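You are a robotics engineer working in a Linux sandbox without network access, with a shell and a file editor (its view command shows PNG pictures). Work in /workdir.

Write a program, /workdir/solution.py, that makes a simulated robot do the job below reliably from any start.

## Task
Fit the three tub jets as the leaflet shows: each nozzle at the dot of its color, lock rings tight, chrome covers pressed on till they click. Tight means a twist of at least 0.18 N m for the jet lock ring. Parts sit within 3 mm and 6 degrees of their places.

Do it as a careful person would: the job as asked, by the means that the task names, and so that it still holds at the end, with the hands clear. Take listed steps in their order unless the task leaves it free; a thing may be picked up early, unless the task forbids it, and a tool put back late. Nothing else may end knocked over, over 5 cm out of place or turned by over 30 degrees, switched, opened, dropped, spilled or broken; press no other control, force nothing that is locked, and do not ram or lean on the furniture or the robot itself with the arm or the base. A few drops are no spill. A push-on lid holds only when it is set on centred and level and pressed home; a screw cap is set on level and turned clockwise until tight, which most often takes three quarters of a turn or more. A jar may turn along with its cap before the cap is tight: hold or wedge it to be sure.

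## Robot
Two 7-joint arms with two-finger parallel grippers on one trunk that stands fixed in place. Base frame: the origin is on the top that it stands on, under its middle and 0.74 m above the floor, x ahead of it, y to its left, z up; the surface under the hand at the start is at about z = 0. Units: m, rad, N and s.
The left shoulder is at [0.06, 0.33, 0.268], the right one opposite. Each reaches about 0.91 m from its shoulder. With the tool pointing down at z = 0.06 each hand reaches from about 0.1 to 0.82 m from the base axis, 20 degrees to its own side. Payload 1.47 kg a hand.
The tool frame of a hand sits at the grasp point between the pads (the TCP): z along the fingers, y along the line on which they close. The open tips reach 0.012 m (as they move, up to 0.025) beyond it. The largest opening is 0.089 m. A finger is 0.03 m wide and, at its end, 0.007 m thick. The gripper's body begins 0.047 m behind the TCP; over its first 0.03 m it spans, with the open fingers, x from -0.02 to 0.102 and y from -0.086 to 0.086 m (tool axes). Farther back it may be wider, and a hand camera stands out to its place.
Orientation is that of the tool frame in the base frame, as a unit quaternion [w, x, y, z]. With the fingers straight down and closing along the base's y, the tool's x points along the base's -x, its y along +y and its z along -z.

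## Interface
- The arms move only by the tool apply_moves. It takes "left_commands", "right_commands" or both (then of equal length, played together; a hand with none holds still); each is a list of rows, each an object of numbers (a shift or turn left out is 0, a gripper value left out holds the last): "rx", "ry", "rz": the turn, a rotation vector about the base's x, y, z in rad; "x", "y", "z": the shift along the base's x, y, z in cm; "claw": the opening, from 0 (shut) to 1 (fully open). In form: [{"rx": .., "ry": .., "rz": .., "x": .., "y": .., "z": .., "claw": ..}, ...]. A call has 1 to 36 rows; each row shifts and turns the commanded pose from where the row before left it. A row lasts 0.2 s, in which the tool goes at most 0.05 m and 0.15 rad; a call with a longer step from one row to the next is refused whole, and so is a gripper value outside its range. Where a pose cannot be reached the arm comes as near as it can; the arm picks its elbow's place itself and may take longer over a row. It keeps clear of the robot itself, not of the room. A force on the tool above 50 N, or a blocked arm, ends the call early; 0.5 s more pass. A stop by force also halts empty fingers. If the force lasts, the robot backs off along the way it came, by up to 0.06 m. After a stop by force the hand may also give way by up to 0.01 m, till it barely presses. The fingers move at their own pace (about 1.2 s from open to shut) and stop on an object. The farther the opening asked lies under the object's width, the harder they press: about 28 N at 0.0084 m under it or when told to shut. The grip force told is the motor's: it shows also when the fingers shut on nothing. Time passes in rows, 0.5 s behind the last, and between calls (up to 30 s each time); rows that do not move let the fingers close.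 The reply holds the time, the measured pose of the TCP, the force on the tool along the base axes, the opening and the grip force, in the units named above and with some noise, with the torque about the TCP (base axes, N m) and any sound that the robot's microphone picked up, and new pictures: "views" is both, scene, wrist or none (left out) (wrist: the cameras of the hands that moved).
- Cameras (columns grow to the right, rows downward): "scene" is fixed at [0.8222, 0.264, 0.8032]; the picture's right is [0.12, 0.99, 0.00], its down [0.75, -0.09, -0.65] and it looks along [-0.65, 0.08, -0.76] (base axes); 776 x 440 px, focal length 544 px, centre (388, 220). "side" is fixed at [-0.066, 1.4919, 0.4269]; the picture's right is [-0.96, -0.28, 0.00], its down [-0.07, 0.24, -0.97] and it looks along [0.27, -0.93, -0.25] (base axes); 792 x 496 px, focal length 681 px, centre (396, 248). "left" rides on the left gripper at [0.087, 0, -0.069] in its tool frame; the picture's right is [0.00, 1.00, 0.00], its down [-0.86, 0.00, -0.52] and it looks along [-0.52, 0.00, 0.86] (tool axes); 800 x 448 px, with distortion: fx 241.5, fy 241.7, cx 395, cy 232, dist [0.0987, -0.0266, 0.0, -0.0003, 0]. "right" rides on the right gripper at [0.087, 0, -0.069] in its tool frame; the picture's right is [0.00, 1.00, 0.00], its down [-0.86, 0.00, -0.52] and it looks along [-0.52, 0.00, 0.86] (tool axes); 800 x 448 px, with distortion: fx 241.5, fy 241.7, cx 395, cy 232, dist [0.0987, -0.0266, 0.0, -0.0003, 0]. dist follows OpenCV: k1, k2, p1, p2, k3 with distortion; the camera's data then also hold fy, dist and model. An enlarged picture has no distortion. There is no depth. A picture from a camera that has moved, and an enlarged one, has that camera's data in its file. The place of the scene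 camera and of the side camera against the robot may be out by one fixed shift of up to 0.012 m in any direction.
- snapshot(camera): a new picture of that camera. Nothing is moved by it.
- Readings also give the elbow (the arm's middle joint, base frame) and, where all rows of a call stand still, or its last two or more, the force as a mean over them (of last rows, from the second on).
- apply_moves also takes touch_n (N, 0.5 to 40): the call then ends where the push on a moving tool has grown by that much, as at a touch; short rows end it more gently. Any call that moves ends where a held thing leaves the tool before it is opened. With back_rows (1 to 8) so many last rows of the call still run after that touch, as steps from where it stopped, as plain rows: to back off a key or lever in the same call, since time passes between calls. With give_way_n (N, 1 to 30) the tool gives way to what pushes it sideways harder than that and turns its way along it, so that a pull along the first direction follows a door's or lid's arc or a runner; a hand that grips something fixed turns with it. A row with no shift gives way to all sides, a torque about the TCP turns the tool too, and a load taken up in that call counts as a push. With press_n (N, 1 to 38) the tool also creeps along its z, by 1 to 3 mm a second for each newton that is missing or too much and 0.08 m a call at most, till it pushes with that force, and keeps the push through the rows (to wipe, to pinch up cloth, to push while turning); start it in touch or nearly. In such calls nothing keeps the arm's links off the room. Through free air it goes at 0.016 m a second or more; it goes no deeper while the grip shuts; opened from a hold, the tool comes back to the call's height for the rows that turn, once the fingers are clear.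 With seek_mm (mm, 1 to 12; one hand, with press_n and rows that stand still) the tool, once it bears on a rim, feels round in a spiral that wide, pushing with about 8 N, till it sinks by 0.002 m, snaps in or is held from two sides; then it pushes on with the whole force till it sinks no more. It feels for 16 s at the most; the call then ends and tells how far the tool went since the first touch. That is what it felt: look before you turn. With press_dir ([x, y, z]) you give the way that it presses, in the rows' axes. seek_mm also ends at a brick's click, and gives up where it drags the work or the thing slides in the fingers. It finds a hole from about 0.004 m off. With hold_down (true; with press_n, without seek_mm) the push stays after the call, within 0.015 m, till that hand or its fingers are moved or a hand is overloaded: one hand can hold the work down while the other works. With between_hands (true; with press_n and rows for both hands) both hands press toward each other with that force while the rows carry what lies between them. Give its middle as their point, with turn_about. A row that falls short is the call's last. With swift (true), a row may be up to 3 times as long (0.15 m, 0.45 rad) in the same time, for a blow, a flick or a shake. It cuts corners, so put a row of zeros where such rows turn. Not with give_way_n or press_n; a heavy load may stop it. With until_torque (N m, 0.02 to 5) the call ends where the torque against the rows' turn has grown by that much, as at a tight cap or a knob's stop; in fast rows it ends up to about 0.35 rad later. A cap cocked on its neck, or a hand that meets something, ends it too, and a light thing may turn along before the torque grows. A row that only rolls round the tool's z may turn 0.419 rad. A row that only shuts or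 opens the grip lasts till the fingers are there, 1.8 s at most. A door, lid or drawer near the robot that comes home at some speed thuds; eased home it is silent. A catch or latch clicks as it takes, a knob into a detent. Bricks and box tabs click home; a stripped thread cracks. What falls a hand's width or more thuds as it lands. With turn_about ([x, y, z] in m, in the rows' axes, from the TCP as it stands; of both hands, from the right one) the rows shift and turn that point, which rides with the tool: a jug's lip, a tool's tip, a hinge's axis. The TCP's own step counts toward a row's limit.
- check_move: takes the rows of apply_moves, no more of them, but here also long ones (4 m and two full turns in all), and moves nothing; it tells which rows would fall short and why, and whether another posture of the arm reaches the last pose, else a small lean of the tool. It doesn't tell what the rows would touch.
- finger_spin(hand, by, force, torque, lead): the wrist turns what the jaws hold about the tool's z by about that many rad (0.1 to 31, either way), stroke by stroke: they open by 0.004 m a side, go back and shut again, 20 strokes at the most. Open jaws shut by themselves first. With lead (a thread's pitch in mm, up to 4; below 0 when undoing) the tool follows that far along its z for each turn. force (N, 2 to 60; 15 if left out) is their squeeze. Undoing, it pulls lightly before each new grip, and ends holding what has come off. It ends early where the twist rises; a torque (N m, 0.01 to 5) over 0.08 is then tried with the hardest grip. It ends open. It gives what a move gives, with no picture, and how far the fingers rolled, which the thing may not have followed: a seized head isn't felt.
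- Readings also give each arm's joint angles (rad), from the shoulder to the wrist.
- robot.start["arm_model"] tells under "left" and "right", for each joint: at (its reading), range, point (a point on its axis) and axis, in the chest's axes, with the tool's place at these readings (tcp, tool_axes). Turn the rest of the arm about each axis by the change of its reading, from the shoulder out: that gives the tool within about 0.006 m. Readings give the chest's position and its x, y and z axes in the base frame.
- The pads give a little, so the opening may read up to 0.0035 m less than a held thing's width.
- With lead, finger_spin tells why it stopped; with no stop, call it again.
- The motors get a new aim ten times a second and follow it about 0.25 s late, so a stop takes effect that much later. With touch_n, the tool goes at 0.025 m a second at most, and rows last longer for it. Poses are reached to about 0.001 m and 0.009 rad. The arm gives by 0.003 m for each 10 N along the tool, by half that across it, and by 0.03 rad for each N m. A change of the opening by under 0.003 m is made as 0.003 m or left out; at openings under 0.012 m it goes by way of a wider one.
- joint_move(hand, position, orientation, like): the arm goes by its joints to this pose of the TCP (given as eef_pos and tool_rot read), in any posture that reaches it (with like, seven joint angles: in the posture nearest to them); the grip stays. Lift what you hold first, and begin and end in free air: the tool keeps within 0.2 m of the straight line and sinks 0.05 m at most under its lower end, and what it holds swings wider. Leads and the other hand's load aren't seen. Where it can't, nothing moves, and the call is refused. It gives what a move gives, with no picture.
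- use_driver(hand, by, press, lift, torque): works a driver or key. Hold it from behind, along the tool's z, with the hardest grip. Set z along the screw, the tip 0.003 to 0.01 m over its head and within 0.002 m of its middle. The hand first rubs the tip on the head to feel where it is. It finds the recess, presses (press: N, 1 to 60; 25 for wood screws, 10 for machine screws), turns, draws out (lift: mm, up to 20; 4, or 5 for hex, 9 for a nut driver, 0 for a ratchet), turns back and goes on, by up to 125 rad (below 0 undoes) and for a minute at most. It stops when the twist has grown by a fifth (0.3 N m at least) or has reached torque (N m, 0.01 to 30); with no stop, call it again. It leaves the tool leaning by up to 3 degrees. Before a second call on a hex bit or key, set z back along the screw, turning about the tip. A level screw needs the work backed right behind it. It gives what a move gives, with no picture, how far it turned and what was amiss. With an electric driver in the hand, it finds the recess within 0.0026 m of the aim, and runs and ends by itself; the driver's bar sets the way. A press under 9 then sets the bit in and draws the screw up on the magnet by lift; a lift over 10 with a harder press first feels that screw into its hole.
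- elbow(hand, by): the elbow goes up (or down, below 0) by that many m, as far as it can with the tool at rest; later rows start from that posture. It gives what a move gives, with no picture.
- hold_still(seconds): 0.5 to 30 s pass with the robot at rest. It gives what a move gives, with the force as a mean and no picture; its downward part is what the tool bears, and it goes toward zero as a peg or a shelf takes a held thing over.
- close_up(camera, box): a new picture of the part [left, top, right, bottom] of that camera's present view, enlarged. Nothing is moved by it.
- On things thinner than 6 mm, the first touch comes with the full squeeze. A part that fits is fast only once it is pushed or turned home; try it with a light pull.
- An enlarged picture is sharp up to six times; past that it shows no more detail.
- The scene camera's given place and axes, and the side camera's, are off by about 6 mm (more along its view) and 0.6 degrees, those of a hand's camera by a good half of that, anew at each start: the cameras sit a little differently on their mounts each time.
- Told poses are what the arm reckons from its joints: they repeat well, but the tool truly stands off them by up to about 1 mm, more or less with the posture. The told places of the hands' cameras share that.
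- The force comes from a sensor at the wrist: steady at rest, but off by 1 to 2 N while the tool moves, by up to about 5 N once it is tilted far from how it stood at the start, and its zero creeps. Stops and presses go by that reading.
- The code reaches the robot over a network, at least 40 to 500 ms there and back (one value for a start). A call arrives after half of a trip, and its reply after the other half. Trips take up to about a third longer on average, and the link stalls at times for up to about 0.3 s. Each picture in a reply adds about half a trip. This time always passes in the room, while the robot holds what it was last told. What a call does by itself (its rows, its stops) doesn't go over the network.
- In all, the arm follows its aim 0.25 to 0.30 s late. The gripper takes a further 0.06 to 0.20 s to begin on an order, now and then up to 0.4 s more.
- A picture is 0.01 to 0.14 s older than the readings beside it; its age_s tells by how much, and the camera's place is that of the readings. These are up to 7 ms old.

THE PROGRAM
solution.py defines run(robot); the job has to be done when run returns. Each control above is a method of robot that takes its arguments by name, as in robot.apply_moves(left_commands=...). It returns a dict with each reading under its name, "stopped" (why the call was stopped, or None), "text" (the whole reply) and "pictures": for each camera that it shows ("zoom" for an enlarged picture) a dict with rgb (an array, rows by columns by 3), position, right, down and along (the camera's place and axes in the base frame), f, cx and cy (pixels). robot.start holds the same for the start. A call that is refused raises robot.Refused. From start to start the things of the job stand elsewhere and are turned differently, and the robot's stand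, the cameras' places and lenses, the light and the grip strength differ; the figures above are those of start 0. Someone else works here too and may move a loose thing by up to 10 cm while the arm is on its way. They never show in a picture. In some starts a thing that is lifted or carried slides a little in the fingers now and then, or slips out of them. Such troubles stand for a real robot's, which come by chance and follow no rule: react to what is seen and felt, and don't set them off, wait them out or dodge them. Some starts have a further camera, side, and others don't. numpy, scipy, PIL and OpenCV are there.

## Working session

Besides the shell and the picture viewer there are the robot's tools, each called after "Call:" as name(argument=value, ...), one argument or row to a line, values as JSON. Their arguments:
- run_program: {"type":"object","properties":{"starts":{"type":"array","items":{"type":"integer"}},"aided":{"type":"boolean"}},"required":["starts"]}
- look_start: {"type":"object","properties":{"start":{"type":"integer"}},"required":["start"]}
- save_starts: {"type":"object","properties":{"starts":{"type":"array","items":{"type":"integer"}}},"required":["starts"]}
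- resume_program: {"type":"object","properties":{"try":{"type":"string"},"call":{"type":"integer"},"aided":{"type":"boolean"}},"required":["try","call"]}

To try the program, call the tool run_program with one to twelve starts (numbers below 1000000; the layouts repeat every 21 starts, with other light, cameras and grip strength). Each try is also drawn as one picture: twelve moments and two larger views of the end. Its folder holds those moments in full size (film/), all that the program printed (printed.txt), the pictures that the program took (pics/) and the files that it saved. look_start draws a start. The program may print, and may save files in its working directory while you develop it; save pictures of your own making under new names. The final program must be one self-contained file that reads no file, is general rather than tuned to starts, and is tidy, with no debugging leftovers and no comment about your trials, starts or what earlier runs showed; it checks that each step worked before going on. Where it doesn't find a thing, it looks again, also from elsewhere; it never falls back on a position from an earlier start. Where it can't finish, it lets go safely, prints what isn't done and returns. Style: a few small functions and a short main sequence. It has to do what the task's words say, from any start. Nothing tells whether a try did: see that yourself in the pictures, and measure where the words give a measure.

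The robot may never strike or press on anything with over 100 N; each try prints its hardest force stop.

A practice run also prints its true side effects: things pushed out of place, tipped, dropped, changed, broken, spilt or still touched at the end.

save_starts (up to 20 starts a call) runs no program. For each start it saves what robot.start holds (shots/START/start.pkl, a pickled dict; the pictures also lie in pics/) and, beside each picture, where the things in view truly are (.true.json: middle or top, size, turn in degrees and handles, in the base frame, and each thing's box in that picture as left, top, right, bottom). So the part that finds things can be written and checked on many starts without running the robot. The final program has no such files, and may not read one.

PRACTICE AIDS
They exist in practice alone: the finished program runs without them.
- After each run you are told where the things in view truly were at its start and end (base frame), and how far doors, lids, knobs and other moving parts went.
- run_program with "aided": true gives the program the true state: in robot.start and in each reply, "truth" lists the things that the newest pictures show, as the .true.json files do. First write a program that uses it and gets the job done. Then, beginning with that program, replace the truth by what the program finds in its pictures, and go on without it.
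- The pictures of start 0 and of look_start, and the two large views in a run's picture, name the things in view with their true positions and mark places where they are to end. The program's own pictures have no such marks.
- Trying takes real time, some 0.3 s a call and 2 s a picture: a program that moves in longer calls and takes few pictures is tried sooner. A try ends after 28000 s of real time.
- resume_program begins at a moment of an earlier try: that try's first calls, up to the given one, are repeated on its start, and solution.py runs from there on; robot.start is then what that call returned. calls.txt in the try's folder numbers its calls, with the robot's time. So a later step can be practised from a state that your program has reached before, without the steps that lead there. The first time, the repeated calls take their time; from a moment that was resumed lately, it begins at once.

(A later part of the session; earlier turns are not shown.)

Call:
run_program(
  starts=[112,113,114,115,116,117,118,119,120,121,122,123],
)

```text
start 112: the program ran to its end; ended at 991 s after 454 calls; force stops 0; side effects: none; picture: runs/051_start112/film.png
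truly, at the start (base frame, m): blue jet nozzle middle [0.265, 0.509, 0.035], turned -124.0 degrees; jet gasket middle [0.213, 0.035, 0.017], turned -90.0 degrees; yellow jet nozzle middle [0.162, 0.489, 0.035], turned -63.0 degrees; jet gasket middle [0.258, -0.05, 0.017], turned -90.0 degrees; grey jet nozzle middle [0.211, 0.467, 0.035], turned -109.0 degrees; jet gasket middle [0.303, 0.035, 0.017], turned -90.0 degrees; jet lock ring middle [0.377, 0.488, 0.015], turned -156.0 degrees; chrome jet cover middle [0.376, 0.196, 0.021], turned -10.0 degrees; jet lock ring middle [0.437, 0.411, 0.015], turned -94.0 degrees; chrome jet cover middle [0.383, 0.093, 0.021], turned -73.0 degrees; jet lock ring middle [0.384, 0.319, 0.015], turned -47.0 degrees; chrome jet cover middle [0.444, -0.059, 0.021], turned 70.0 degrees; jet panel middle [0.253, 0.25, 0.039], turned -90.0 degrees; tub jets board middle [0.328, 0.25, 0.007], turned -90.0 degrees; tub jets leaflet middle [0.6, 0.25, 0.133], turned -90.0 degrees
truly, at the end (base frame, m): blue jet nozzle middle [0.253, 0.35, 0.067], turned -112.0 degrees; jet gasket middle [0.253, 0.35, 0.059], turned -38.0 degrees; yellow jet nozzle middle [0.253, 0.249, 0.067], turned -49.0 degrees; jet gasket middle [0.253, 0.149, 0.059], turned -76.0 degrees; grey jet nozzle middle [0.253, 0.149, 0.067], turned -146.0 degrees; jet gasket middle [0.253, 0.249, 0.059], turned -66.0 degrees; jet lock ring middle [0.253, 0.15, 0.069], turned 168.0 degrees; chrome jet cover middle [0.253, 0.35, 0.071], turned 61.0 degrees; jet lock ring middle [0.253, 0.25, 0.069], turned -131.0 degrees; chrome jet cover middle [0.253, 0.25, 0.071], turned -10.0 degrees; jet lock ring middle [0.253, 0.35, 0.069], turned 2.0 degrees; chrome jet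 cover middle [0.253, 0.15, 0.071], turned 123.0 degrees; jet panel middle [0.253, 0.25, 0.039], turned -90.0 degrees; tub jets board middle [0.328, 0.25, 0.007], turned -90.0 degrees; teal pajama top middle [0.31, -0.328, 0.022], its own corners (two of the hem, then the upper outer ends) [[0.333, -0.379, 0.003], [0.304, -0.324, 0.002], [0.372, -0.296, 0.001], [0.195, -0.372, 0.002]], the middle of its top edge [0.275, -0.283, 0.002], 22% lying open; tub jets leaflet middle [0.6, 0.25, 0.133], turned -90.0 degrees

start 113: the program ran to its end; ended at 1062 s after 459 calls; force stops 0; side effects: none; picture: runs/051_start113/film.png
truly, at the start (base frame, m): blue jet nozzle middle [0.307, 0.684, 0.035], turned 100.0 degrees; jet gasket middle [0.213, 0.135, 0.017], turned -90.0 degrees; yellow jet nozzle middle [0.163, 0.539, 0.035], turned 91.0 degrees; jet gasket middle [0.258, 0.05, 0.017], turned -90.0 degrees; grey jet nozzle middle [0.222, 0.581, 0.035], turned 129.0 degrees; jet gasket middle [0.303, 0.135, 0.017], turned -90.0 degrees; jet lock ring middle [0.437, 0.602, 0.015], turned 68.0 degrees; chrome jet cover middle [0.403, 0.28, 0.021], turned -90.0 degrees; jet lock ring middle [0.376, 0.523, 0.015], turned 127.0 degrees; chrome jet cover middle [0.425, 0.196, 0.021], turned -104.0 degrees; jet lock ring middle [0.403, 0.43, 0.015], turned -90.0 degrees; chrome jet cover middle [0.422, 0.045, 0.021], turned 31.0 degrees; jet panel middle [0.253, 0.35, 0.039], turned -90.0 degrees; tub jets board middle [0.328, 0.35, 0.007], turned -90.0 degrees; tub jets leaflet middle [0.6, 0.35, 0.133], turned -90.0 degrees; teal pajama top middle [0.31, -0.228, 0.022], its own corners (two of the hem, then the upper outer ends) [[0.333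, -0.279, 0.003], [0.304, -0.224, 0.002], [0.372, -0.196, 0.001], [0.195, -0.272, 0.002]], the middle of its top edge [0.275, -0.183, 0.002], 22% lying open
truly, at the end (base frame, m): blue jet nozzle middle [0.252, 0.45, 0.067], turned 120.0 degrees; jet gasket middle [0.253, 0.25, 0.06], turned -56.0 degrees; yellow jet nozzle middle [0.253, 0.35, 0.067], turned 83.0 degrees; jet gasket middle [0.253, 0.451, 0.059], turned -1.0 degrees; grey jet nozzle middle [0.252, 0.25, 0.067], turned 92.0 degrees; jet gasket middle [0.253, 0.35, 0.059], turned -28.0 degrees; jet lock ring middle [0.252, 0.45, 0.069], turned 97.0 degrees; chrome jet cover middle [0.252, 0.25, 0.071], turned -47.0 degrees; jet lock ring middle [0.252, 0.35, 0.069], turned 140.0 degrees; chrome jet cover middle [0.253, 0.35, 0.071], turned -13.0 degrees; jet lock ring middle [0.252, 0.25, 0.07], turned -85.0 degrees; chrome jet cover middle [0.252, 0.45, 0.071], turned 149.0 degrees; jet panel middle [0.252, 0.35, 0.039], turned -90.0 degrees; tub jets board middle [0.328, 0.35, 0.007], turned -90.0 degrees; teal pajama top middle [0.31, -0.228, 0.022], its own corners (two of the hem, then the upper outer ends) [[0.333, -0.279, 0.003], [0.304, -0.224, 0.002], [0.372, -0.196, 0.001], [0.195, -0.272, 0.002]], the middle of its top edge [0.275, -0.183, 0.002], 22% lying open; tub jets leaflet middle [0.6, 0.35, 0.133], turned -90.0 degrees

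start 114: the program ran to its end; ended at 1080 s after 438 calls; force stops 0; side effects: none; picture: runs/051_start114/film.png
truly, at the start (base frame, m): blue jet nozzle middle [0.181, 0.778, 0.028], turned -10.0 degrees; jet gasket middle [0.213, 0.135, 0.017], turned -90.0 degrees; yellow jet nozzle middle [0.235, 0.56, 0.035], turned 1.0 degrees; jet gasket middle [0.258, 0.05, 0.017], turned -90.0 degrees; grey jet nozzle middle [0.33, 0.559, 0.035], turned 42.0 degrees; jet gasket middle [0.303, 0.135, 0.017], turned -90.0 degrees; jet lock ring middle [0.403, 0.6, 0.015], turned -90.0 degrees; chrome jet cover middle [0.403, 0.28, 0.021], turned -90.0 degrees; jet lock ring middle [0.397, 0.525, 0.015], turned 56.0 degrees; chrome jet cover middle [0.405, 0.211, 0.021], turned 0.0 degrees; jet lock ring middle [0.419, 0.447, 0.015], turned 5.0 degrees; chrome jet cover middle [0.374, 0.11, 0.021], turned 5.0 degrees; teal pajama top middle [0.31, -0.228, 0.022], its own corners (two of the hem, then the upper outer ends) [[0.333, -0.279, 0.003], [0.304, -0.224, 0.002], [0.372, -0.196, 0.001], [0.195, -0.272, 0.002]], the middle of its top edge [0.275, -0.183, 0.002], 22% lying open; jet panel middle [0.253, 0.35, 0.039], turned -90.0 degrees; tub jets board middle [0.328, 0.35, 0.007], turned -90.0 degrees; tub jets leaflet middle [0.6, 0.35, 0.133], turned -90.0 degrees
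truly, at the end (base frame, m): blue jet nozzle middle [0.253, 0.45, 0.067], turned 0.0 degrees; jet gasket middle [0.254, 0.249, 0.06], turned -56.0 degrees; yellow jet nozzle middle [0.252, 0.349, 0.067], turned 7.0 degrees; jet gasket middle [0.253, 0.45, 0.059], turned -2.0 degrees; grey jet nozzle middle [0.253, 0.25, 0.067], turned 24.0 degrees; jet gasket middle [0.253, 0.35, 0.06], turned -27.0 degrees; jet lock ring middle [0.253, 0.45, 0.069], turned -61.0 degrees; chrome jet cover middle [0.253, 0.25, 0.071], turned -6.0 degrees; jet lock ring middle [0.253, 0.35, 0.069], turned 63.0 degrees; chrome jet cover middle [0.253, 0.35, 0.071], turned 70.0 degrees; jet lock ring middle [0.253, 0.25, 0.069], turned 5.0 degrees; chrome jet cover middle [0.253, 0.45, 0.071], turned 122.0 degrees; jet panel middle [0.253, 0.35, 0.039], turned -90.0 degrees; tub jets board middle [0.328, 0.35, 0.007], turned -90.0 degrees; teal pajama top middle [0.31, -0.228, 0.022], its own corners (two of the hem, then the upper outer ends) [[0.333, -0.279, 0.003], [0.304, -0.224, 0.002], [0.372, -0.196, 0.001], [0.195, -0.272, 0.002]], the middle of its top edge [0.275, -0.183, 0.002], 22% lying open; tub jets leaflet middle [0.6, 0.35, 0.133], turned -90.0 degrees

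start 115: the program ran to its end; ended at 985 s after 432 calls; force stops 0; side effects: none; picture: runs/051_start115/film.png
truly, at the start (base frame, m): blue jet nozzle middle [0.164, 0.739, 0.028], turned -111.0 degrees; jet gasket middle [0.213, 0.135, 0.017], turned -90.0 degrees; yellow jet nozzle middle [0.107, 0.557, 0.028], turned -152.0 degrees; jet gasket middle [0.258, 0.05, 0.017], turned -90.0 degrees; grey jet nozzle middle [0.287, 0.582, 0.035], turned -81.0 degrees; jet gasket middle [0.303, 0.135, 0.017], turned -90.0 degrees; jet lock ring middle [0.365, 0.585, 0.015], turned 28.0 degrees; chrome jet cover middle [0.396, 0.29, 0.021], turned -96.0 degrees; jet lock ring middle [0.403, 0.515, 0.015], turned -90.0 degrees; chrome jet cover middle [0.442, 0.181, 0.021], turned -150.0 degrees; jet lock ring middle [0.403, 0.43, 0.015], turned -90.0 degrees; chrome jet cover middle [0.403, 0.1, 0.021], turned -90.0 degrees; tub jets leaflet middle [0.6, 0.35, 0.133], turned -90.0 degrees; jet panel middle [0.253, 0.35, 0.039], turned -90.0 degrees; tub jets board middle [0.328, 0.35, 0.007], turned -90.0 degrees; teal pajama top middle [0.31, -0.228, 0.022], its own corners (two of the hem, then the upper outer ends) [[0.333, -0.279, 0.003], [0.304, -0.224, 0.002], [0.372, -0.196, 0.001], [0.195, -0.272, 0.002]], the middle of its top edge [0.275, -0.183, 0.002], 22% lying open
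truly, at the end (base frame, m): blue jet nozzle middle [0.253, 0.45, 0.067], turned -113.0 degrees; jet gasket middle [0.254, 0.25, 0.06], turned -66.0 degrees; yellow jet nozzle middle [0.254, 0.35, 0.067], turned 180.0 degrees; jet gasket middle [0.254, 0.451, 0.059], turned -1.0 degrees; grey jet nozzle middle [0.253, 0.251, 0.067], turned -110.0 degrees; jet gasket middle [0.254, 0.35, 0.059], turned -38.0 degrees; jet lock ring middle [0.253, 0.45, 0.069], turned 60.0 degrees; chrome jet cover middle [0.253, 0.25, 0.071], turned -65.0 degrees; jet lock ring middle [0.253, 0.35, 0.069], turned -77.0 degrees; chrome jet cover middle [0.253, 0.35, 0.071], turned -48.0 degrees; jet lock ring middle [0.253, 0.25, 0.069], turned -87.0 degrees; chrome jet cover middle [0.253, 0.451, 0.071], turned 18.0 degrees; jet panel middle [0.253, 0.35, 0.039], turned -90.0 degrees; tub jets board middle [0.328, 0.35, 0.007], turned -90.0 degrees; teal pajama top middle [0.31, -0.228, 0.022], its own corners (two of the hem, then the upper outer ends) [[0.333, -0.279, 0.003], [0.304, -0.224, 0.002], [0.372, -0.196, 0.001], [0.195, -0.272, 0.002]], the middle of its top edge [0.275, -0.183, 0.002], 22% lying open; tub jets leaflet middle [0.6, 0.35, 0.133], turned -90.0 degrees

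start 116: the program ran to its end; ended at 1056 s after 482 calls; force stops 0; side effects: none; picture: runs/051_start116/film.png
truly, at the start (base frame, m): blue jet nozzle middle [0.296, 0.672, 0.035], turned -23.0 degrees; jet gasket middle [0.213, 0.135, 0.017], turned -90.0 degrees; yellow jet nozzle middle [0.189, 0.574, 0.035], turned -44.0 degrees; jet gasket middle [0.258, 0.05, 0.017], turned -90.0 degrees; grey jet nozzle middle [0.267, 0.553, 0.035], turned -107.0 degrees; jet gasket middle [0.303, 0.135, 0.017], turned -90.0 degrees; jet lock ring middle [0.403, 0.6, 0.015], turned -90.0 degrees; chrome jet cover middle [0.428, 0.305, 0.021], turned -72.0 degrees; jet lock ring middle [0.386, 0.494, 0.015], turned 78.0 degrees; chrome jet cover middle [0.386, 0.219, 0.021], turned 160.0 degrees; jet lock ring middle [0.364, 0.4, 0.015], turned -175.0 degrees; chrome jet cover middle [0.428, 0.032, 0.021], turned 96.0 degrees; tub jets leaflet middle [0.6, 0.35, 0.133], turned -90.0 degrees; jet panel middle [0.253, 0.35, 0.039], turned -90.0 degrees; tub jets board middle [0.328, 0.35, 0.007], turned -90.0 degrees; teal pajama top middle [0.31, -0.228, 0.022], its own corners (two of the hem, then the upper outer ends) [[0.333, -0.279, 0.003], [0.304, -0.224, 0.002], [0.372, -0.196, 0.001], [0.195, -0.272, 0.002]], the middle of its top edge [0.275, -0.183, 0.002], 22% lying open
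truly, at the end (base frame, m): blue jet nozzle middle [0.254, 0.45, 0.067], turned -3.0 degrees; jet gasket middle [0.254, 0.45, 0.059], turned -12.0 degrees; yellow jet nozzle middle [0.254, 0.35, 0.067], turned -52.0 degrees; jet gasket middle [0.254, 0.25, 0.059], turned -55.0 degrees; grey jet nozzle middle [0.254, 0.25, 0.067], turned -143.0 degrees; jet gasket middle [0.254, 0.35, 0.059], turned -38.0 degrees; jet lock ring middle [0.254, 0.25, 0.069], turned -140.0 degrees; chrome jet cover middle [0.254, 0.45, 0.071], turned 46.0 degrees; jet lock ring middle [0.254, 0.35, 0.069], turned 101.0 degrees; chrome jet cover middle [0.254, 0.35, 0.071], turned -128.0 degrees; jet lock ring middle [0.254, 0.45, 0.069], turned -115.0 degrees; chrome jet cover middle [0.254, 0.25, 0.071], turned 159.0 degrees; jet panel middle [0.254, 0.35, 0.039], turned -90.0 degrees; tub jets board middle [0.328, 0.35, 0.007], turned -90.0 degrees; teal pajama top middle [0.31, -0.228, 0.022], its own corners (two of the hem, then the upper outer ends) [[0.333, -0.279, 0.003], [0.304, -0.224, 0.002], [0.372, -0.196, 0.001], [0.195, -0.272, 0.002]], the middle of its top edge [0.275, -0.183, 0.002], 22% lying open; tub jets leaflet middle [0.6, 0.35, 0.133], turned -90.0 degrees

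start 117: the program ran to its end; ended at 1121 s after 475 calls; force stops 0; side effects: none; picture: runs/051_start117/film.png
truly, at the start (base frame, m): blue jet nozzle middle [0.234, 0.638, 0.035], turned -11.0 degrees; jet gasket middle [0.213, 0.135, 0.017], turned -90.0 degrees; yellow jet nozzle middle [0.109, 0.53, 0.028], turned 115.0 degrees; jet gasket middle [0.258, 0.05, 0.017], turned -90.0 degrees; grey jet nozzle middle [0.26, 0.584, 0.035], turned 103.0 degrees; jet gasket middle [0.303, 0.135, 0.017], turned -90.0 degrees; jet lock ring middle [0.403, 0.6, 0.015], turned -90.0 degrees; chrome jet cover middle [0.376, 0.296, 0.021], turned 8.0 degrees; jet lock ring middle [0.403, 0.515, 0.015], turned -90.0 degrees; chrome jet cover middle [0.403, 0.19, 0.021], turned -90.0 degrees; jet lock ring middle [0.421, 0.426, 0.015], turned -24.0 degrees; chrome jet cover middle [0.379, 0.08, 0.021], turned -117.0 degrees; tub jets leaflet middle [0.604, 0.346, 0.133], turned -90.0 degrees; tub jets board middle [0.328, 0.35, 0.007], turned -90.0 degrees; jet panel middle [0.253, 0.35, 0.039], turned -90.0 degrees; teal pajama top middle [0.31, -0.228, 0.022], its own corners (two of the hem, then the upper outer ends) [[0.333, -0.279, 0.003], [0.304, -0.224, 0.002], [0.372, -0.196, 0.001], [0.195, -0.272, 0.002]], the middle of its top edge [0.275, -0.183, 0.002], 22% lying open
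truly, at the end (base frame, m): blue jet nozzle middle [0.252, 0.45, 0.067], turned 10.0 degrees; jet gasket middle [0.251, 0.25, 0.059], turned -56.0 degrees; yellow jet nozzle middle [0.251, 0.35, 0.067], turned 86.0 degrees; jet gasket middle [0.252, 0.451, 0.059], turned -1.0 degrees; grey jet nozzle middle [0.251, 0.251, 0.067], turned 75.0 degrees; jet gasket middle [0.252, 0.351, 0.059], turned -28.0 degrees; jet lock ring middle [0.251, 0.45, 0.069], turned -55.0 degrees; chrome jet cover middle [0.251, 0.25, 0.071], turned 44.0 degrees; jet lock ring middle [0.251, 0.35, 0.069], turned -77.0 degrees; chrome jet cover middle [0.251, 0.35, 0.071], turned -19.0 degrees; jet lock ring middle [0.251, 0.25, 0.069], turned -25.0 degrees; chrome jet cover middle [0.251, 0.45, 0.071], turned 0.0 degrees; jet panel middle [0.251, 0.35, 0.039], turned -90.0 degrees; tub jets board middle [0.328, 0.35, 0.007], turned -90.0 degrees; teal pajama top middle [0.31, -0.228, 0.022], its own corners (two of the hem, then the upper outer ends) [[0.333, -0.279, 0.003], [0.304, -0.224, 0.002], [0.372, -0.196, 0.001], [0.195, -0.272, 0.002]], the middle of its top edge [0.275, -0.183, 0.002], 22% lying open; tub jets leaflet middle [0.604, 0.346, 0.133], turned -90.0 degrees

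start 118: the program ran to its end; ended at 1014 s after 449 calls; force stops 0; side effects: none; picture: runs/051_start118/film.png
truly, at the start (base frame, m): blue jet nozzle middle [0.234, 0.646, 0.035], turned 127.0 degrees; jet gasket middle [0.213, 0.135, 0.017], turned -90.0 degrees; yellow jet nozzle middle [0.109, 0.558, 0.028], turned -89.0 degrees; jet gasket middle [0.258, 0.05, 0.017], turned -90.0 degrees; grey jet nozzle middle [0.328, 0.585, 0.035], turned 27.0 degrees; jet gasket middle [0.303, 0.135, 0.017], turned -90.0 degrees; jet lock ring middle [0.421, 0.59, 0.015], turned 90.0 degrees; chrome jet cover middle [0.43, 0.279, 0.021], turned -73.0 degrees; jet lock ring middle [0.403, 0.515, 0.015], turned -90.0 degrees; chrome jet cover middle [0.374, 0.197, 0.021], turned 3.0 degrees; jet lock ring middle [0.403, 0.43, 0.015], turned -90.0 degrees; chrome jet cover middle [0.422, 0.053, 0.021], turned 3.0 degrees; tub jets leaflet middle [0.6, 0.35, 0.133], turned -90.0 degrees; tub jets board middle [0.328, 0.35, 0.007], turned -90.0 degrees; jet panel middle [0.253, 0.35, 0.039], turned -90.0 degrees; teal pajama top middle [0.31, -0.228, 0.022], its own corners (two of the hem, then the upper outer ends) [[0.333, -0.279, 0.003], [0.304, -0.224, 0.002], [0.372, -0.196, 0.001], [0.195, -0.272, 0.002]], the middle of its top edge [0.275, -0.183, 0.002], 22% lying open
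truly, at the end (base frame, m): blue jet nozzle middle [0.253, 0.451, 0.067], turned 146.0 degrees; jet gasket middle [0.253, 0.25, 0.059], turned -67.0 degrees; yellow jet nozzle middle [0.252, 0.351, 0.067], turned -116.0 degrees; jet gasket middle [0.254, 0.451, 0.059], turned -1.0 degrees; grey jet nozzle middle [0.253, 0.25, 0.067], turned 9.0 degrees; jet gasket middle [0.253, 0.351, 0.059], turned -27.0 degrees; jet lock ring middle [0.253, 0.45, 0.069], turned 124.0 degrees; chrome jet cover middle [0.253, 0.351, 0.071], turned 19.0 degrees; jet lock ring middle [0.252, 0.35, 0.069], turned -78.0 degrees; chrome jet cover middle [0.252, 0.25, 0.071], turned 47.0 degrees; jet lock ring middle [0.252, 0.25, 0.069], turned -89.0 degrees; chrome jet cover middle [0.253, 0.45, 0.071], turned 120.0 degrees; jet panel middle [0.252, 0.35, 0.039], turned -90.0 degrees; tub jets board middle [0.328, 0.35, 0.007], turned -90.0 degrees; teal pajama top middle [0.31, -0.228, 0.022], its own corners (two of the hem, then the upper outer ends) [[0.333, -0.279, 0.003], [0.304, -0.224, 0.002], [0.372, -0.196, 0.001], [0.195, -0.272, 0.002]], the middle of its top edge [0.275, -0.183, 0.002], 22% lying open; tub jets leaflet middle [0.6, 0.35, 0.133], turned -90.0 degrees

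start 119: the program ran to its end; ended at 1195 s after 518 calls; force stops 0; side effects: none; picture: runs/051_start119/film.png
truly, at the start (base frame, m): blue jet nozzle middle [0.248, 0.692, 0.035], turned 112.0 degrees; jet gasket middle [0.213, 0.135, 0.017], turned -90.0 degrees; yellow jet nozzle middle [0.107, 0.585, 0.014], turned -93.0 degrees; jet gasket middle [0.258, 0.05, 0.017], turned -90.0 degrees; grey jet nozzle middle [0.266, 0.567, 0.035], turned -2.0 degrees; jet gasket middle [0.303, 0.135, 0.017], turned -90.0 degrees; jet lock ring middle [0.403, 0.6, 0.015], turned -90.0 degrees; chrome jet cover middle [0.403, 0.28, 0.021], turned -90.0 degrees; jet lock ring middle [0.418, 0.534, 0.015], turned -81.0 degrees; chrome jet cover middle [0.394, 0.197, 0.021], turned -4.0 degrees; jet lock ring middle [0.361, 0.439, 0.015], turned 137.0 degrees; chrome jet cover middle [0.386, 0.098, 0.021], turned 3.0 degrees; jet panel middle [0.253, 0.35, 0.039], turned -90.0 degrees; tub jets board middle [0.328, 0.35, 0.007], turned -90.0 degrees; tub jets leaflet middle [0.6, 0.35, 0.133], turned -90.0 degrees; teal pajama top middle [0.31, -0.228, 0.022], its own corners (two of the hem, then the upper outer ends) [[0.333, -0.279, 0.003], [0.304, -0.224, 0.002], [0.372, -0.196, 0.001], [0.195, -0.272, 0.002]], the middle of its top edge [0.275, -0.183, 0.002], 22% lying open
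truly, at the end (base frame, m): blue jet nozzle middle [0.253, 0.45, 0.067], turned 131.0 degrees; jet gasket middle [0.253, 0.25, 0.059], turned -56.0 degrees; yellow jet nozzle middle [0.252, 0.35, 0.067], turned -60.0 degrees; jet gasket middle [0.253, 0.35, 0.059], turned -27.0 degrees; grey jet nozzle middle [0.253, 0.25, 0.067], turned -28.0 degrees; jet gasket middle [0.254, 0.451, 0.059], turned -2.0 degrees; jet lock ring middle [0.253, 0.35, 0.069], turned -88.0 degrees; chrome jet cover middle [0.253, 0.45, 0.071], turned -3.0 degrees; jet lock ring middle [0.253, 0.45, 0.069], turned -81.0 degrees; chrome jet cover middle [0.252, 0.25, 0.071], turned 69.0 degrees; jet lock ring middle [0.252, 0.25, 0.069], turned 128.0 degrees; chrome jet cover middle [0.253, 0.35, 0.071], turned 95.0 degrees; jet panel middle [0.253, 0.35, 0.039], turned -90.0 degrees; tub jets board middle [0.328, 0.35, 0.007], turned -90.0 degrees; teal pajama top middle [0.31, -0.228, 0.022], its own corners (two of the hem, then the upper outer ends) [[0.333, -0.279, 0.003], [0.304, -0.224, 0.002], [0.372, -0.196, 0.001], [0.195, -0.272, 0.002]], the middle of its top edge [0.275, -0.183, 0.002], 22% lying open; tub jets leaflet middle [0.6, 0.35, 0.133], turned -90.0 degrees

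start 120: the program ran to its end; ended at 963 s after 440 calls; force stops 0; side effects: none; picture: runs/051_start120/film.png
truly, at the start (base frame, m): blue jet nozzle middle [0.32, 0.528, 0.035], turned -47.0 degrees; jet gasket middle [0.213, 0.035, 0.017], turned -90.0 degrees; yellow jet nozzle middle [0.2, 0.477, 0.035], turned -173.0 degrees; jet gasket middle [0.258, -0.05, 0.017], turned -90.0 degrees; grey jet nozzle middle [0.271, 0.44, 0.035], turned -104.0 degrees; jet gasket middle [0.303, 0.035, 0.017], turned -90.0 degrees; jet lock ring middle [0.403, 0.5, 0.015], turned -90.0 degrees; chrome jet cover middle [0.425, 0.201, 0.021], turned -53.0 degrees; jet lock ring middle [0.434, 0.416, 0.015], turned 14.0 degrees; chrome jet cover middle [0.375, 0.075, 0.021], turned 79.0 degrees; jet lock ring middle [0.41, 0.301, 0.015], turned -1.0 degrees; chrome jet cover middle [0.434, -0.01, 0.021], turned 75.0 degrees; tub jets leaflet middle [0.6, 0.25, 0.133], turned -90.0 degrees; jet panel middle [0.253, 0.25, 0.039], turned -90.0 degrees; tub jets board middle [0.328, 0.25, 0.007], turned -90.0 degrees
truly, at the end (base frame, m): blue jet nozzle middle [0.253, 0.35, 0.067], turned -37.0 degrees; jet gasket middle [0.254, 0.351, 0.059], turned -27.0 degrees; yellow jet nozzle middle [0.253, 0.251, 0.067], turned 160.0 degrees; jet gasket middle [0.253, 0.15, 0.059], turned -76.0 degrees; grey jet nozzle middle [0.253, 0.15, 0.067], turned 169.0 degrees; jet gasket middle [0.253, 0.251, 0.059], turned -78.0 degrees; jet lock ring middle [0.253, 0.151, 0.069], turned -125.0 degrees; chrome jet cover middle [0.253, 0.351, 0.071], turned 22.0 degrees; jet lock ring middle [0.253, 0.251, 0.069], turned -13.0 degrees; chrome jet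 cover middle [0.253, 0.251, 0.071], turned 143.0 degrees; jet lock ring middle [0.253, 0.351, 0.069], turned 42.0 degrees; chrome jet cover middle [0.253, 0.15, 0.071], turned 118.0 degrees; jet panel middle [0.253, 0.251, 0.039], turned -90.0 degrees; tub jets board middle [0.328, 0.25, 0.007], turned -90.0 degrees; teal pajama top middle [0.31, -0.328, 0.022], its own corners (two of the hem, then the upper outer ends) [[0.333, -0.379, 0.003], [0.304, -0.324, 0.002], [0.372, -0.296, 0.001], [0.195, -0.372, 0.002]], the middle of its top edge [0.275, -0.283, 0.002], 22% lying open; tub jets leaflet middle [0.6, 0.25, 0.133], turned -90.0 degrees

start 121: the program ran to its end; ended at 1046 s after 477 calls; force stops 0; side effects: none; picture: runs/051_start121/film.png
truly, at the start (base frame, m): blue jet nozzle middle [0.212, 0.765, 0.028], turned -131.0 degrees; jet gasket middle [0.213, 0.135, 0.017], turned -90.0 degrees; yellow jet nozzle middle [0.187, 0.6, 0.035], turned -125.0 degrees; jet gasket middle [0.258, 0.05, 0.017], turned -90.0 degrees; grey jet nozzle middle [0.327, 0.595, 0.035], turned 125.0 degrees; jet gasket middle [0.303, 0.135, 0.017], turned -90.0 degrees; jet lock ring middle [0.403, 0.6, 0.015], turned -90.0 degrees; chrome jet cover middle [0.37, 0.303, 0.021], turned 103.0 degrees; jet lock ring middle [0.435, 0.524, 0.015], turned 50.0 degrees; chrome jet cover middle [0.416, 0.199, 0.021], turned -43.0 degrees; jet lock ring middle [0.436, 0.433, 0.015], turned -62.0 degrees; chrome jet cover middle [0.405, 0.069, 0.021], turned 163.0 degrees; jet panel middle [0.253, 0.35, 0.039], turned -90.0 degrees; tub jets leaflet middle [0.6, 0.35, 0.133], turned -90.0 degrees; tub jets board middle [0.328, 0.35, 0.007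], turned -90.0 degrees; teal pajama top middle [0.31, -0.228, 0.022], its own corners (two of the hem, then the upper outer ends) [[0.333, -0.279, 0.003], [0.304, -0.224, 0.002], [0.372, -0.196, 0.001], [0.195, -0.272, 0.002]], the middle of its top edge [0.275, -0.183, 0.002], 22% lying open
truly, at the end (base frame, m): blue jet nozzle middle [0.254, 0.451, 0.067], turned -124.0 degrees; jet gasket middle [0.254, 0.25, 0.06], turned -56.0 degrees; yellow jet nozzle middle [0.254, 0.351, 0.067], turned -133.0 degrees; jet gasket middle [0.254, 0.451, 0.059], turned 0.0 degrees; grey jet nozzle middle [0.253, 0.25, 0.067], turned 112.0 degrees; jet gasket middle [0.254, 0.351, 0.059], turned -28.0 degrees; jet lock ring middle [0.253, 0.45, 0.069], turned -62.0 degrees; chrome jet cover middle [0.254, 0.25, 0.071], turned 126.0 degrees; jet lock ring middle [0.254, 0.35, 0.069], turned 43.0 degrees; chrome jet cover middle [0.254, 0.35, 0.071], turned 30.0 degrees; jet lock ring middle [0.254, 0.25, 0.069], turned -83.0 degrees; chrome jet cover middle [0.254, 0.451, 0.071], turned -81.0 degrees; jet panel middle [0.254, 0.35, 0.039], turned -90.0 degrees; tub jets board middle [0.328, 0.35, 0.007], turned -90.0 degrees; teal pajama top middle [0.31, -0.228, 0.022], its own corners (two of the hem, then the upper outer ends) [[0.333, -0.279, 0.003], [0.304, -0.224, 0.002], [0.372, -0.196, 0.001], [0.195, -0.272, 0.002]], the middle of its top edge [0.275, -0.183, 0.002], 22% lying open; tub jets leaflet middle [0.6, 0.35, 0.133], turned -90.0 degrees

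start 122: the program ran to its end; ended at 987 s after 441 calls; force stops 0; side effects: none; picture: runs/051_start122/film.png
truly, at the start (base frame, m): blue jet nozzle middle [0.304, 0.756, 0.028], turned 101.0 degrees; jet gasket middle [0.213, 0.135, 0.017], turned -90.0 degrees; yellow jet nozzle middle [0.209, 0.544, 0.035], turned 122.0 degrees; jet gasket middle [0.258, 0.05, 0.017], turned -90.0 degrees; grey jet nozzle middle [0.267, 0.594, 0.035], turned 110.0 degrees; jet gasket middle [0.303, 0.135, 0.017], turned -90.0 degrees; jet lock ring middle [0.419, 0.581, 0.015], turned 84.0 degrees; chrome jet cover middle [0.429, 0.266, 0.021], turned 165.0 degrees; jet lock ring middle [0.403, 0.515, 0.015], turned -90.0 degrees; chrome jet cover middle [0.382, 0.16, 0.021], turned -98.0 degrees; jet lock ring middle [0.403, 0.43, 0.015], turned -90.0 degrees; chrome jet cover middle [0.424, 0.075, 0.021], turned -87.0 degrees; jet panel middle [0.253, 0.35, 0.039], turned -90.0 degrees; tub jets leaflet middle [0.6, 0.35, 0.133], turned -90.0 degrees; teal pajama top middle [0.31, -0.228, 0.022], its own corners (two of the hem, then the upper outer ends) [[0.333, -0.279, 0.003], [0.304, -0.224, 0.002], [0.372, -0.196, 0.001], [0.195, -0.272, 0.002]], the middle of its top edge [0.275, -0.183, 0.002], 22% lying open; tub jets board middle [0.328, 0.35, 0.007], turned -90.0 degrees
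truly, at the end (base frame, m): blue jet nozzle middle [0.252, 0.45, 0.067], turned 119.0 degrees; jet gasket middle [0.25, 0.25, 0.059], turned -67.0 degrees; yellow jet nozzle middle [0.25, 0.35, 0.067], turned 94.0 degrees; jet gasket middle [0.252, 0.451, 0.059], turned -4.0 degrees; grey jet nozzle middle [0.25, 0.25, 0.067], turned 83.0 degrees; jet gasket middle [0.251, 0.351, 0.059], turned -38.0 degrees; jet lock ring middle [0.252, 0.451, 0.069], turned 127.0 degrees; chrome jet cover middle [0.251, 0.351, 0.071], turned -102.0 degrees; jet lock ring middle [0.251, 0.351, 0.069], turned -87.0 degrees; chrome jet cover middle [0.25, 0.251, 0.071], turned -45.0 degrees; jet lock ring middle [0.25, 0.251, 0.069], turned -104.0 degrees; chrome jet cover middle [0.252, 0.451, 0.071], turned 31.0 degrees; jet panel middle [0.251, 0.351, 0.039], turned -90.0 degrees; tub jets board middle [0.328, 0.35, 0.007], turned -90.0 degrees; teal pajama top middle [0.31, -0.228, 0.022], its own corners (two of the hem, then the upper outer ends) [[0.333, -0.279, 0.003], [0.304, -0.224, 0.002], [0.372, -0.196, 0.001], [0.195, -0.272, 0.002]], the middle of its top edge [0.275, -0.183, 0.002], 22% lying open; tub jets leaflet middle [0.6, 0.35, 0.133], turned -90.0 degrees

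start 123: the program ran to its end; ended at 1041 s after 478 calls; force stops 0; side effects: none; picture: runs/051_start123/film.png
truly, at the start (base frame, m): blue jet nozzle middle [0.229, 0.617, 0.035], turned 51.0 degrees; jet gasket middle [0.213, 0.135, 0.017], turned -90.0 degrees; yellow jet nozzle middle [0.116, 0.603, 0.028], turned 140.0 degrees; jet gasket middle [0.258, 0.05, 0.017], turned -90.0 degrees; grey jet nozzle middle [0.221, 0.547, 0.035], turned -27.0 degrees; jet gasket middle [0.303, 0.135, 0.017], turned -90.0 degrees; jet lock ring middle [0.403, 0.6, 0.015], turned -90.0 degrees; chrome jet cover middle [0.365, 0.289, 0.021], turned -99.0 degrees; jet lock ring middle [0.418, 0.518, 0.015], turned -61.0 degrees; chrome jet cover middle [0.417, 0.167, 0.021], turned -164.0 degrees; jet lock ring middle [0.403, 0.43, 0.015], turned -90.0 degrees; chrome jet cover middle [0.416, 0.074, 0.021], turned 32.0 degrees; teal pajama top middle [0.31, -0.228, 0.022], its own corners (two of the hem, then the upper outer ends) [[0.333, -0.279, 0.003], [0.304, -0.224, 0.002], [0.372, -0.196, 0.001], [0.195, -0.272, 0.002]], the middle of its top edge [0.275, -0.183, 0.002], 22% lying open; tub jets leaflet middle [0.6, 0.35, 0.133], turned -90.0 degrees; jet panel middle [0.253, 0.35, 0.039], turned -90.0 degrees
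truly, at the end (base frame, m): blue jet nozzle middle [0.253, 0.451, 0.067], turned 68.0 degrees; jet gasket middle [0.253, 0.451, 0.059], turned -12.0 degrees; yellow jet nozzle middle [0.253, 0.35, 0.067], turned 114.0 degrees; jet gasket middle [0.254, 0.25, 0.059], turned -56.0 degrees; grey jet nozzle middle [0.253, 0.25, 0.067], turned -83.0 degrees; jet gasket middle [0.253, 0.351, 0.059], turned -38.0 degrees; jet lock ring middle [0.253, 0.25, 0.069], turned -114.0 degrees; chrome jet cover middle [0.253, 0.45, 0.071], turned -12.0 degrees; jet lock ring middle [0.253, 0.35, 0.069], turned -49.0 degrees; chrome jet cover middle [0.253, 0.35, 0.071], turned -96.0 degrees; jet lock ring middle [0.253, 0.45, 0.069], turned -40.0 degrees; chrome jet cover middle [0.253, 0.25, 0.071], turned 96.0 degrees; jet panel middle [0.253, 0.35, 0.039], turned -90.0 degrees; tub jets board middle [0.328, 0.35, 0.007], turned -90.0 degrees; teal pajama top middle [0.31, -0.228, 0.022], its own corners (two of the hem, then the upper outer ends) [[0.333, -0.279, 0.003], [0.304, -0.224, 0.002], [0.372, -0.196, 0.001], [0.195, -0.272, 0.002]], the middle of its top edge [0.275, -0.183, 0.002], 22% lying open; tub jets leaflet middle [0.6, 0.35, 0.133], turned -90.0 degrees
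```

```bash
cd /workdir && for d in runs/051_*; do echo "$d: printed=[$(cat $d/printed.txt | head -c 300)]"; done; ls runs/051_start112; sed -n 30,75p runs/051_start112/calls.txt | cut -c1-220
```

```text
runs/051_start112: printed=[]
runs/051_start113: printed=[]
runs/051_start114: printed=[]
runs/051_start115: printed=[]
runs/051_start116: printed=[]
runs/051_start117: printed=[]
runs/051_start118: printed=[]
runs/051_start119: printed=[]
runs/051_start120: printed=[]
runs/051_start121: printed=[]
runs/051_start122: printed=[]
runs/051_start123: printed=[]
calls.txt
film
film.png
pics
printed.txt
solution.py
30 53.5 s apply_moves
31 54.6 s apply_moves
32 56.7 s apply_moves
33 56.9 s close_up
34 57.1 s close_up
35 58.6 s apply_moves
36 65.0 s apply_moves
37 67.5 s apply_moves
38 69.2 s apply_moves
39 70.3 s apply_moves
40 71.4 s apply_moves
41 72.8 s apply_moves
42 73.9 s apply_moves
43 75.0 s apply_moves
44 78.3 s apply_moves
45 79.6 s apply_moves
46 81.5 s apply_moves
47 81.6 s close_up
48 84.3 s check_move
49 86.4 s apply_moves
50 90.1 s apply_moves
51 90.2 s close_up
52 91.5 s apply_moves
53 95.2 s apply_moves
54 96.7 s apply_moves
55 97.8 s apply_moves
56 98.9 s apply_moves
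57 100.0 s apply_moves
58 102.5 s apply_moves
59 102.6 s close_up
60 102.9 s close_up
61 104.4 s apply_moves
62 110.7 s apply_moves
63 113.2 s apply_moves
64 115.0 s apply_moves
65 116.0 s apply_moves
66 117.1 s apply_moves
67 118.6 s apply_moves
68 119.7 s apply_moves
69 120.8 s apply_moves
70 123.9 s apply_moves
71 125.2 s apply_moves
72 127.5 s apply_moves
73 127.6 s close_up
74 130.1 s check_move
75 131.4 s apply_moves
```

View /workdir/runs/051_start119/film.png

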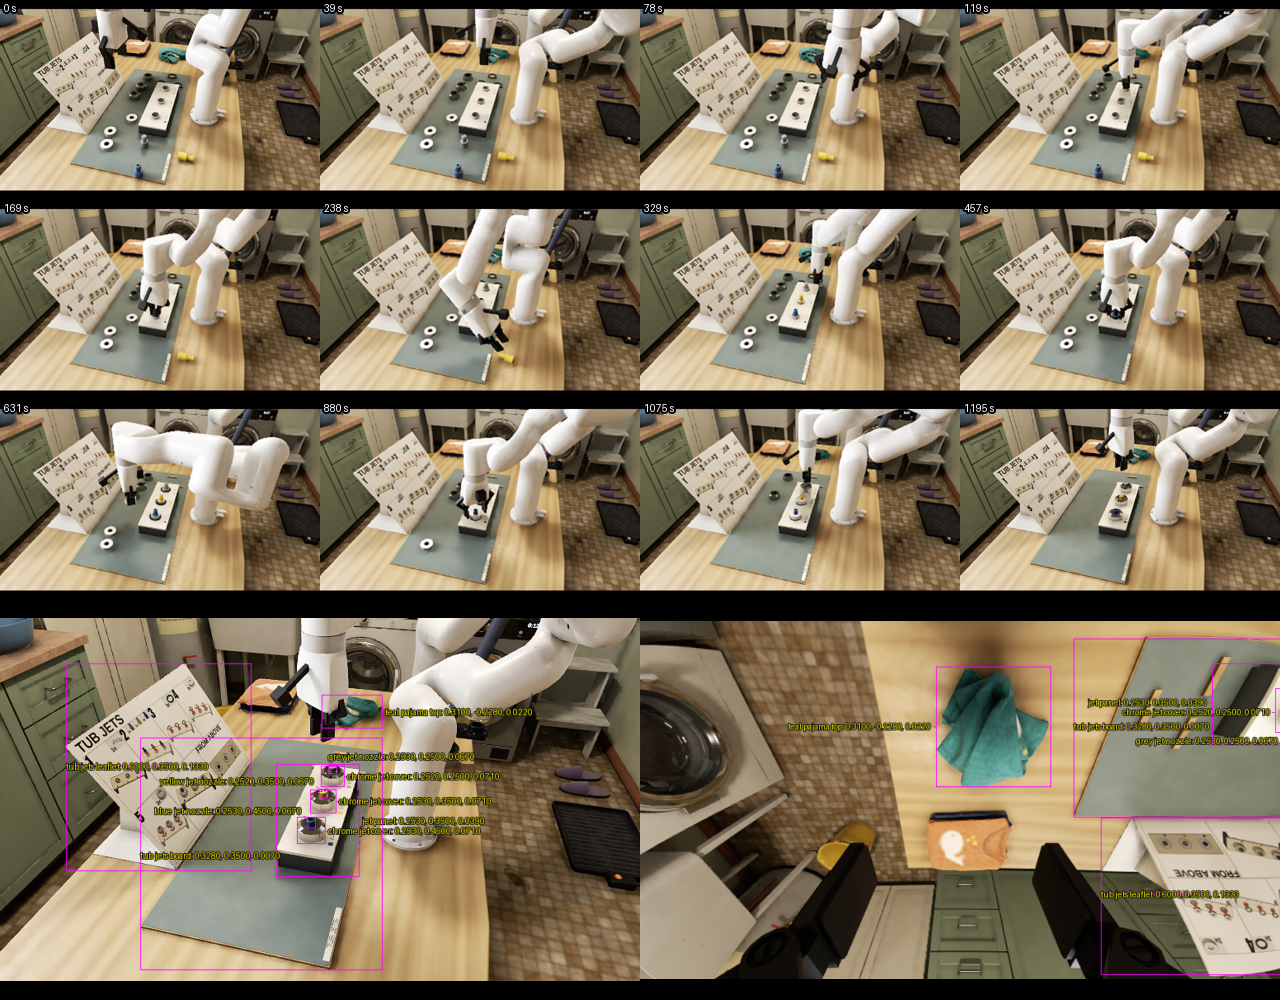

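```bash
cd /workdir && python3 - <<'E'
import glob
for d in sorted(glob.glob('runs/05[01]_start*')):
    L=[l.split() for l in open(d+'/calls.txt') if len(l.split())==4]
    names=[l[3] for l in L]
    groups=[L[i][0]+'@'+L[i][1] for i,n in enumerate(names) if n=='check_move' and names[i-1]!='check_move']
    print(d[5:], len(groups), 'spins',names.count('finger_spin'), groups if len(groups)!=12 and '051' in d else '')
E
cmp solution.py runs/051_start112/solution.py && echo same; grep -n -E "open\(|truth|pickle|imwrite" solution.py
```

```text
050_start100 12 spins 3 
050_start101 12 spins 3 
050_start102 13 spins 3 
050_start103 24 spins 5 
050_start104 12 spins 3 
050_start105 13 spins 3 
050_start106 13 spins 3 
050_start107 13 spins 3 
050_start108 16 spins 3 
050_start109 12 spins 3 
050_start110 12 spins 3 
050_start111 12 spins 3 
051_start112 12 spins 3 
051_start113 12 spins 3 
051_start114 12 spins 3 
051_start115 12 spins 3 
051_start116 12 spins 3 
051_start117 13 spins 3 ['42@93.4', '68@143.4', '94@193.5', '122@244.8', '188@364.5', '227@435.9', '266@506.6', '280@529.9', '317@674.1', '354@818.0', '391@960.0', '420@1013.6', '449@1069.1']
051_start118 12 spins 3 
051_start119 16 spins 3 ['40@91.1', '66@141.2', '92@188.3', '102@208.2', '111@227.6', '121@247.7', '129@264.5', '155@313.0', '219@426.6', '284@544.4', '323@614.2', '360@754.9', '397@895.8', '434@1037.6', '463@1089.9', '492@1144.9']
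051_start120 13 spins 3 ['23@41.3', '49@86.3', '75@130.8', '112@188.9', '151@255.1', '162@275.2', '201@339.6', '241@404.7', '278@539.9', '315@676.1', '352@813.8', '381@865.1', '414@917.5']
051_start121 12 spins 3 
051_start122 12 spins 3 
051_start123 12 spins 5 
same
```

```bash
cd /workdir && sed -n 264,290p runs/051_start117/calls.txt | tr '\n' ';'; echo; sed -n 149,170p runs/051_start120/calls.txt | tr '\n' ';'; echo; grep -B1 finger_spin runs/051_start123/calls.txt | tr '\n' ';'; echo; ls runs/051_start117/pics | grep png | head -5; python3 - <<'E'
import glob, cv2, numpy as np
rows=[]
for s,lo,hi in ((117,264,284),(120,149,166)):
    d=f'runs/051_start{s}'
    L=[l.split() for l in open(d+'/calls.txt') if len(l.split())==4]
    shots=[int(l[0]) for l in L if l[3]=='close_up']
    pics=sorted(p for p in glob.glob(d+'/pics/*') if 'zoom' in p and not p.endswith('json'))
    print(len(shots),len(pics))
    ims=[]
    for c,p in zip(shots,pics):
        if lo<=c<=hi:
            im=cv2.resize(cv2.imread(p),(400,224)); cv2.putText(im,f'{s} call {c}',(5,18),0,0.6,(0,0,255),2); ims.append(im)
    ims=(ims+[np.zeros((224,400,3),np.uint8)]*4)[:4]
    rows.append(np.hstack(ims))
cv2.imwrite('dev/repicks051.png',np.vstack(rows))
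E
```

```text
264 505.7 s apply_moves;265 505.9 s close_up;266 506.6 s check_move;267 508.1 s apply_moves;268 513.7 s apply_moves;269 513.9 s close_up;270 515.4 s apply_moves;271 518.6 s apply_moves;272 520.5 s apply_moves;273 521.5 s apply_moves;274 522.5 s apply_moves;275 523.5 s apply_moves;276 525.4 s apply_moves;277 527.2 s apply_moves;278 528.9 s apply_moves;279 529.2 s close_up;280 529.9 s check_move;281 531.5 s apply_moves;282 537.2 s apply_moves;283 537.5 s close_up;284 538.9 s apply_moves;285 542.4 s apply_moves;286 544.4 s apply_moves;287 545.7 s apply_moves;288 547.1 s apply_moves;289 548.4 s apply_moves;290 551.0 s apply_moves;
149 254.2 s apply_moves;150 254.4 s close_up;151 255.1 s check_move;152 257.0 s apply_moves;153 262.5 s apply_moves;154 262.6 s close_up;155 263.9 s apply_moves;156 267.0 s apply_moves;157 269.0 s apply_moves;158 270.5 s apply_moves;159 272.2 s apply_moves;160 274.5 s apply_moves;161 274.6 s close_up;162 275.2 s check_move;163 278.1 s apply_moves;164 283.8 s apply_moves;165 283.9 s close_up;166 285.1 s apply_moves;167 288.2 s apply_moves;168 289.7 s apply_moves;169 290.8 s apply_moves;170 292.1 s apply_moves;
286 471.3 s apply_moves;287 547.9 s finger_spin;--;323 608.9 s apply_moves;324 675.6 s finger_spin;--;334 695.4 s apply_moves;335 712.4 s finger_spin;--;371 774.3 s apply_moves;372 840.6 s finger_spin;--;382 859.8 s apply_moves;383 880.7 s finger_spin;
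000_left.png
000_right.png
000_scene.png
000_side.png
004_zoom.png
69 69
65 65
```

View /workdir/dev/repicks051.png

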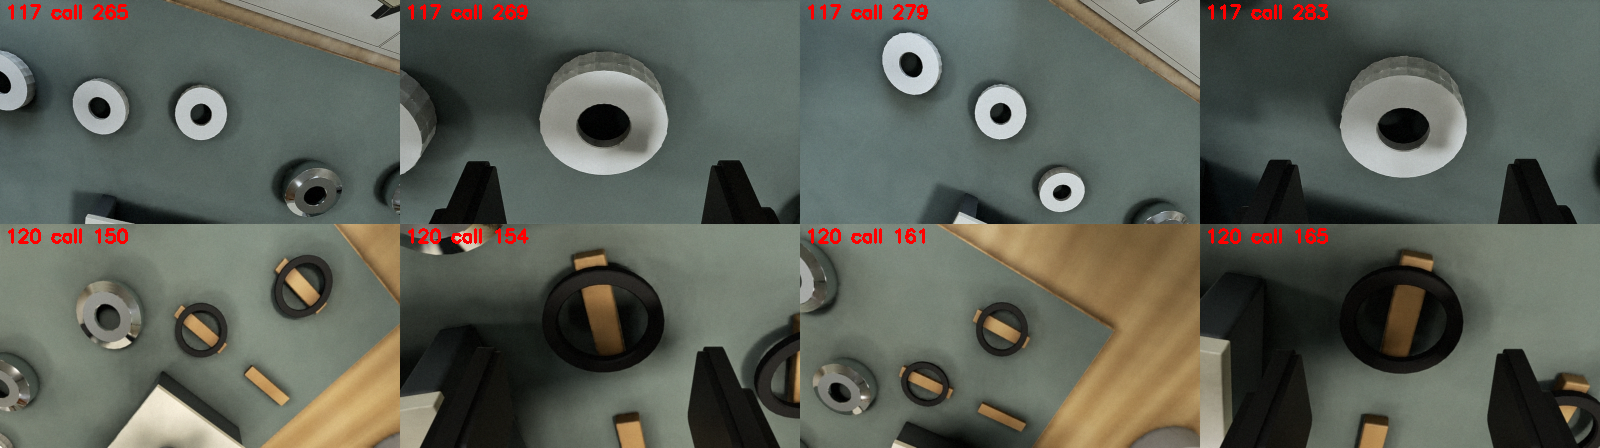

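```bash
cd /workdir; for d in runs/027_* runs/043_*; do p=$(grep -i -h "not " $d/printed.txt | head -3 | tr '\n' ' ' | cut -c1-250); [ -n "$p" ] && echo "$d: $p"; done; cmp solution.py dev/solution_final.py && echo final-in-place
```

```text
runs/027_start28: The grey jet is not done, from its cover on. 
runs/027_start29: The blue jet is not done, from its gasket on. The grey jet is not done, from its gasket on. 
runs/027_start30: The blue jet is not done, from its lock ring on. 
runs/043_start95: Not done on the blue jet: lock ring, cover. 
final-in-place
```

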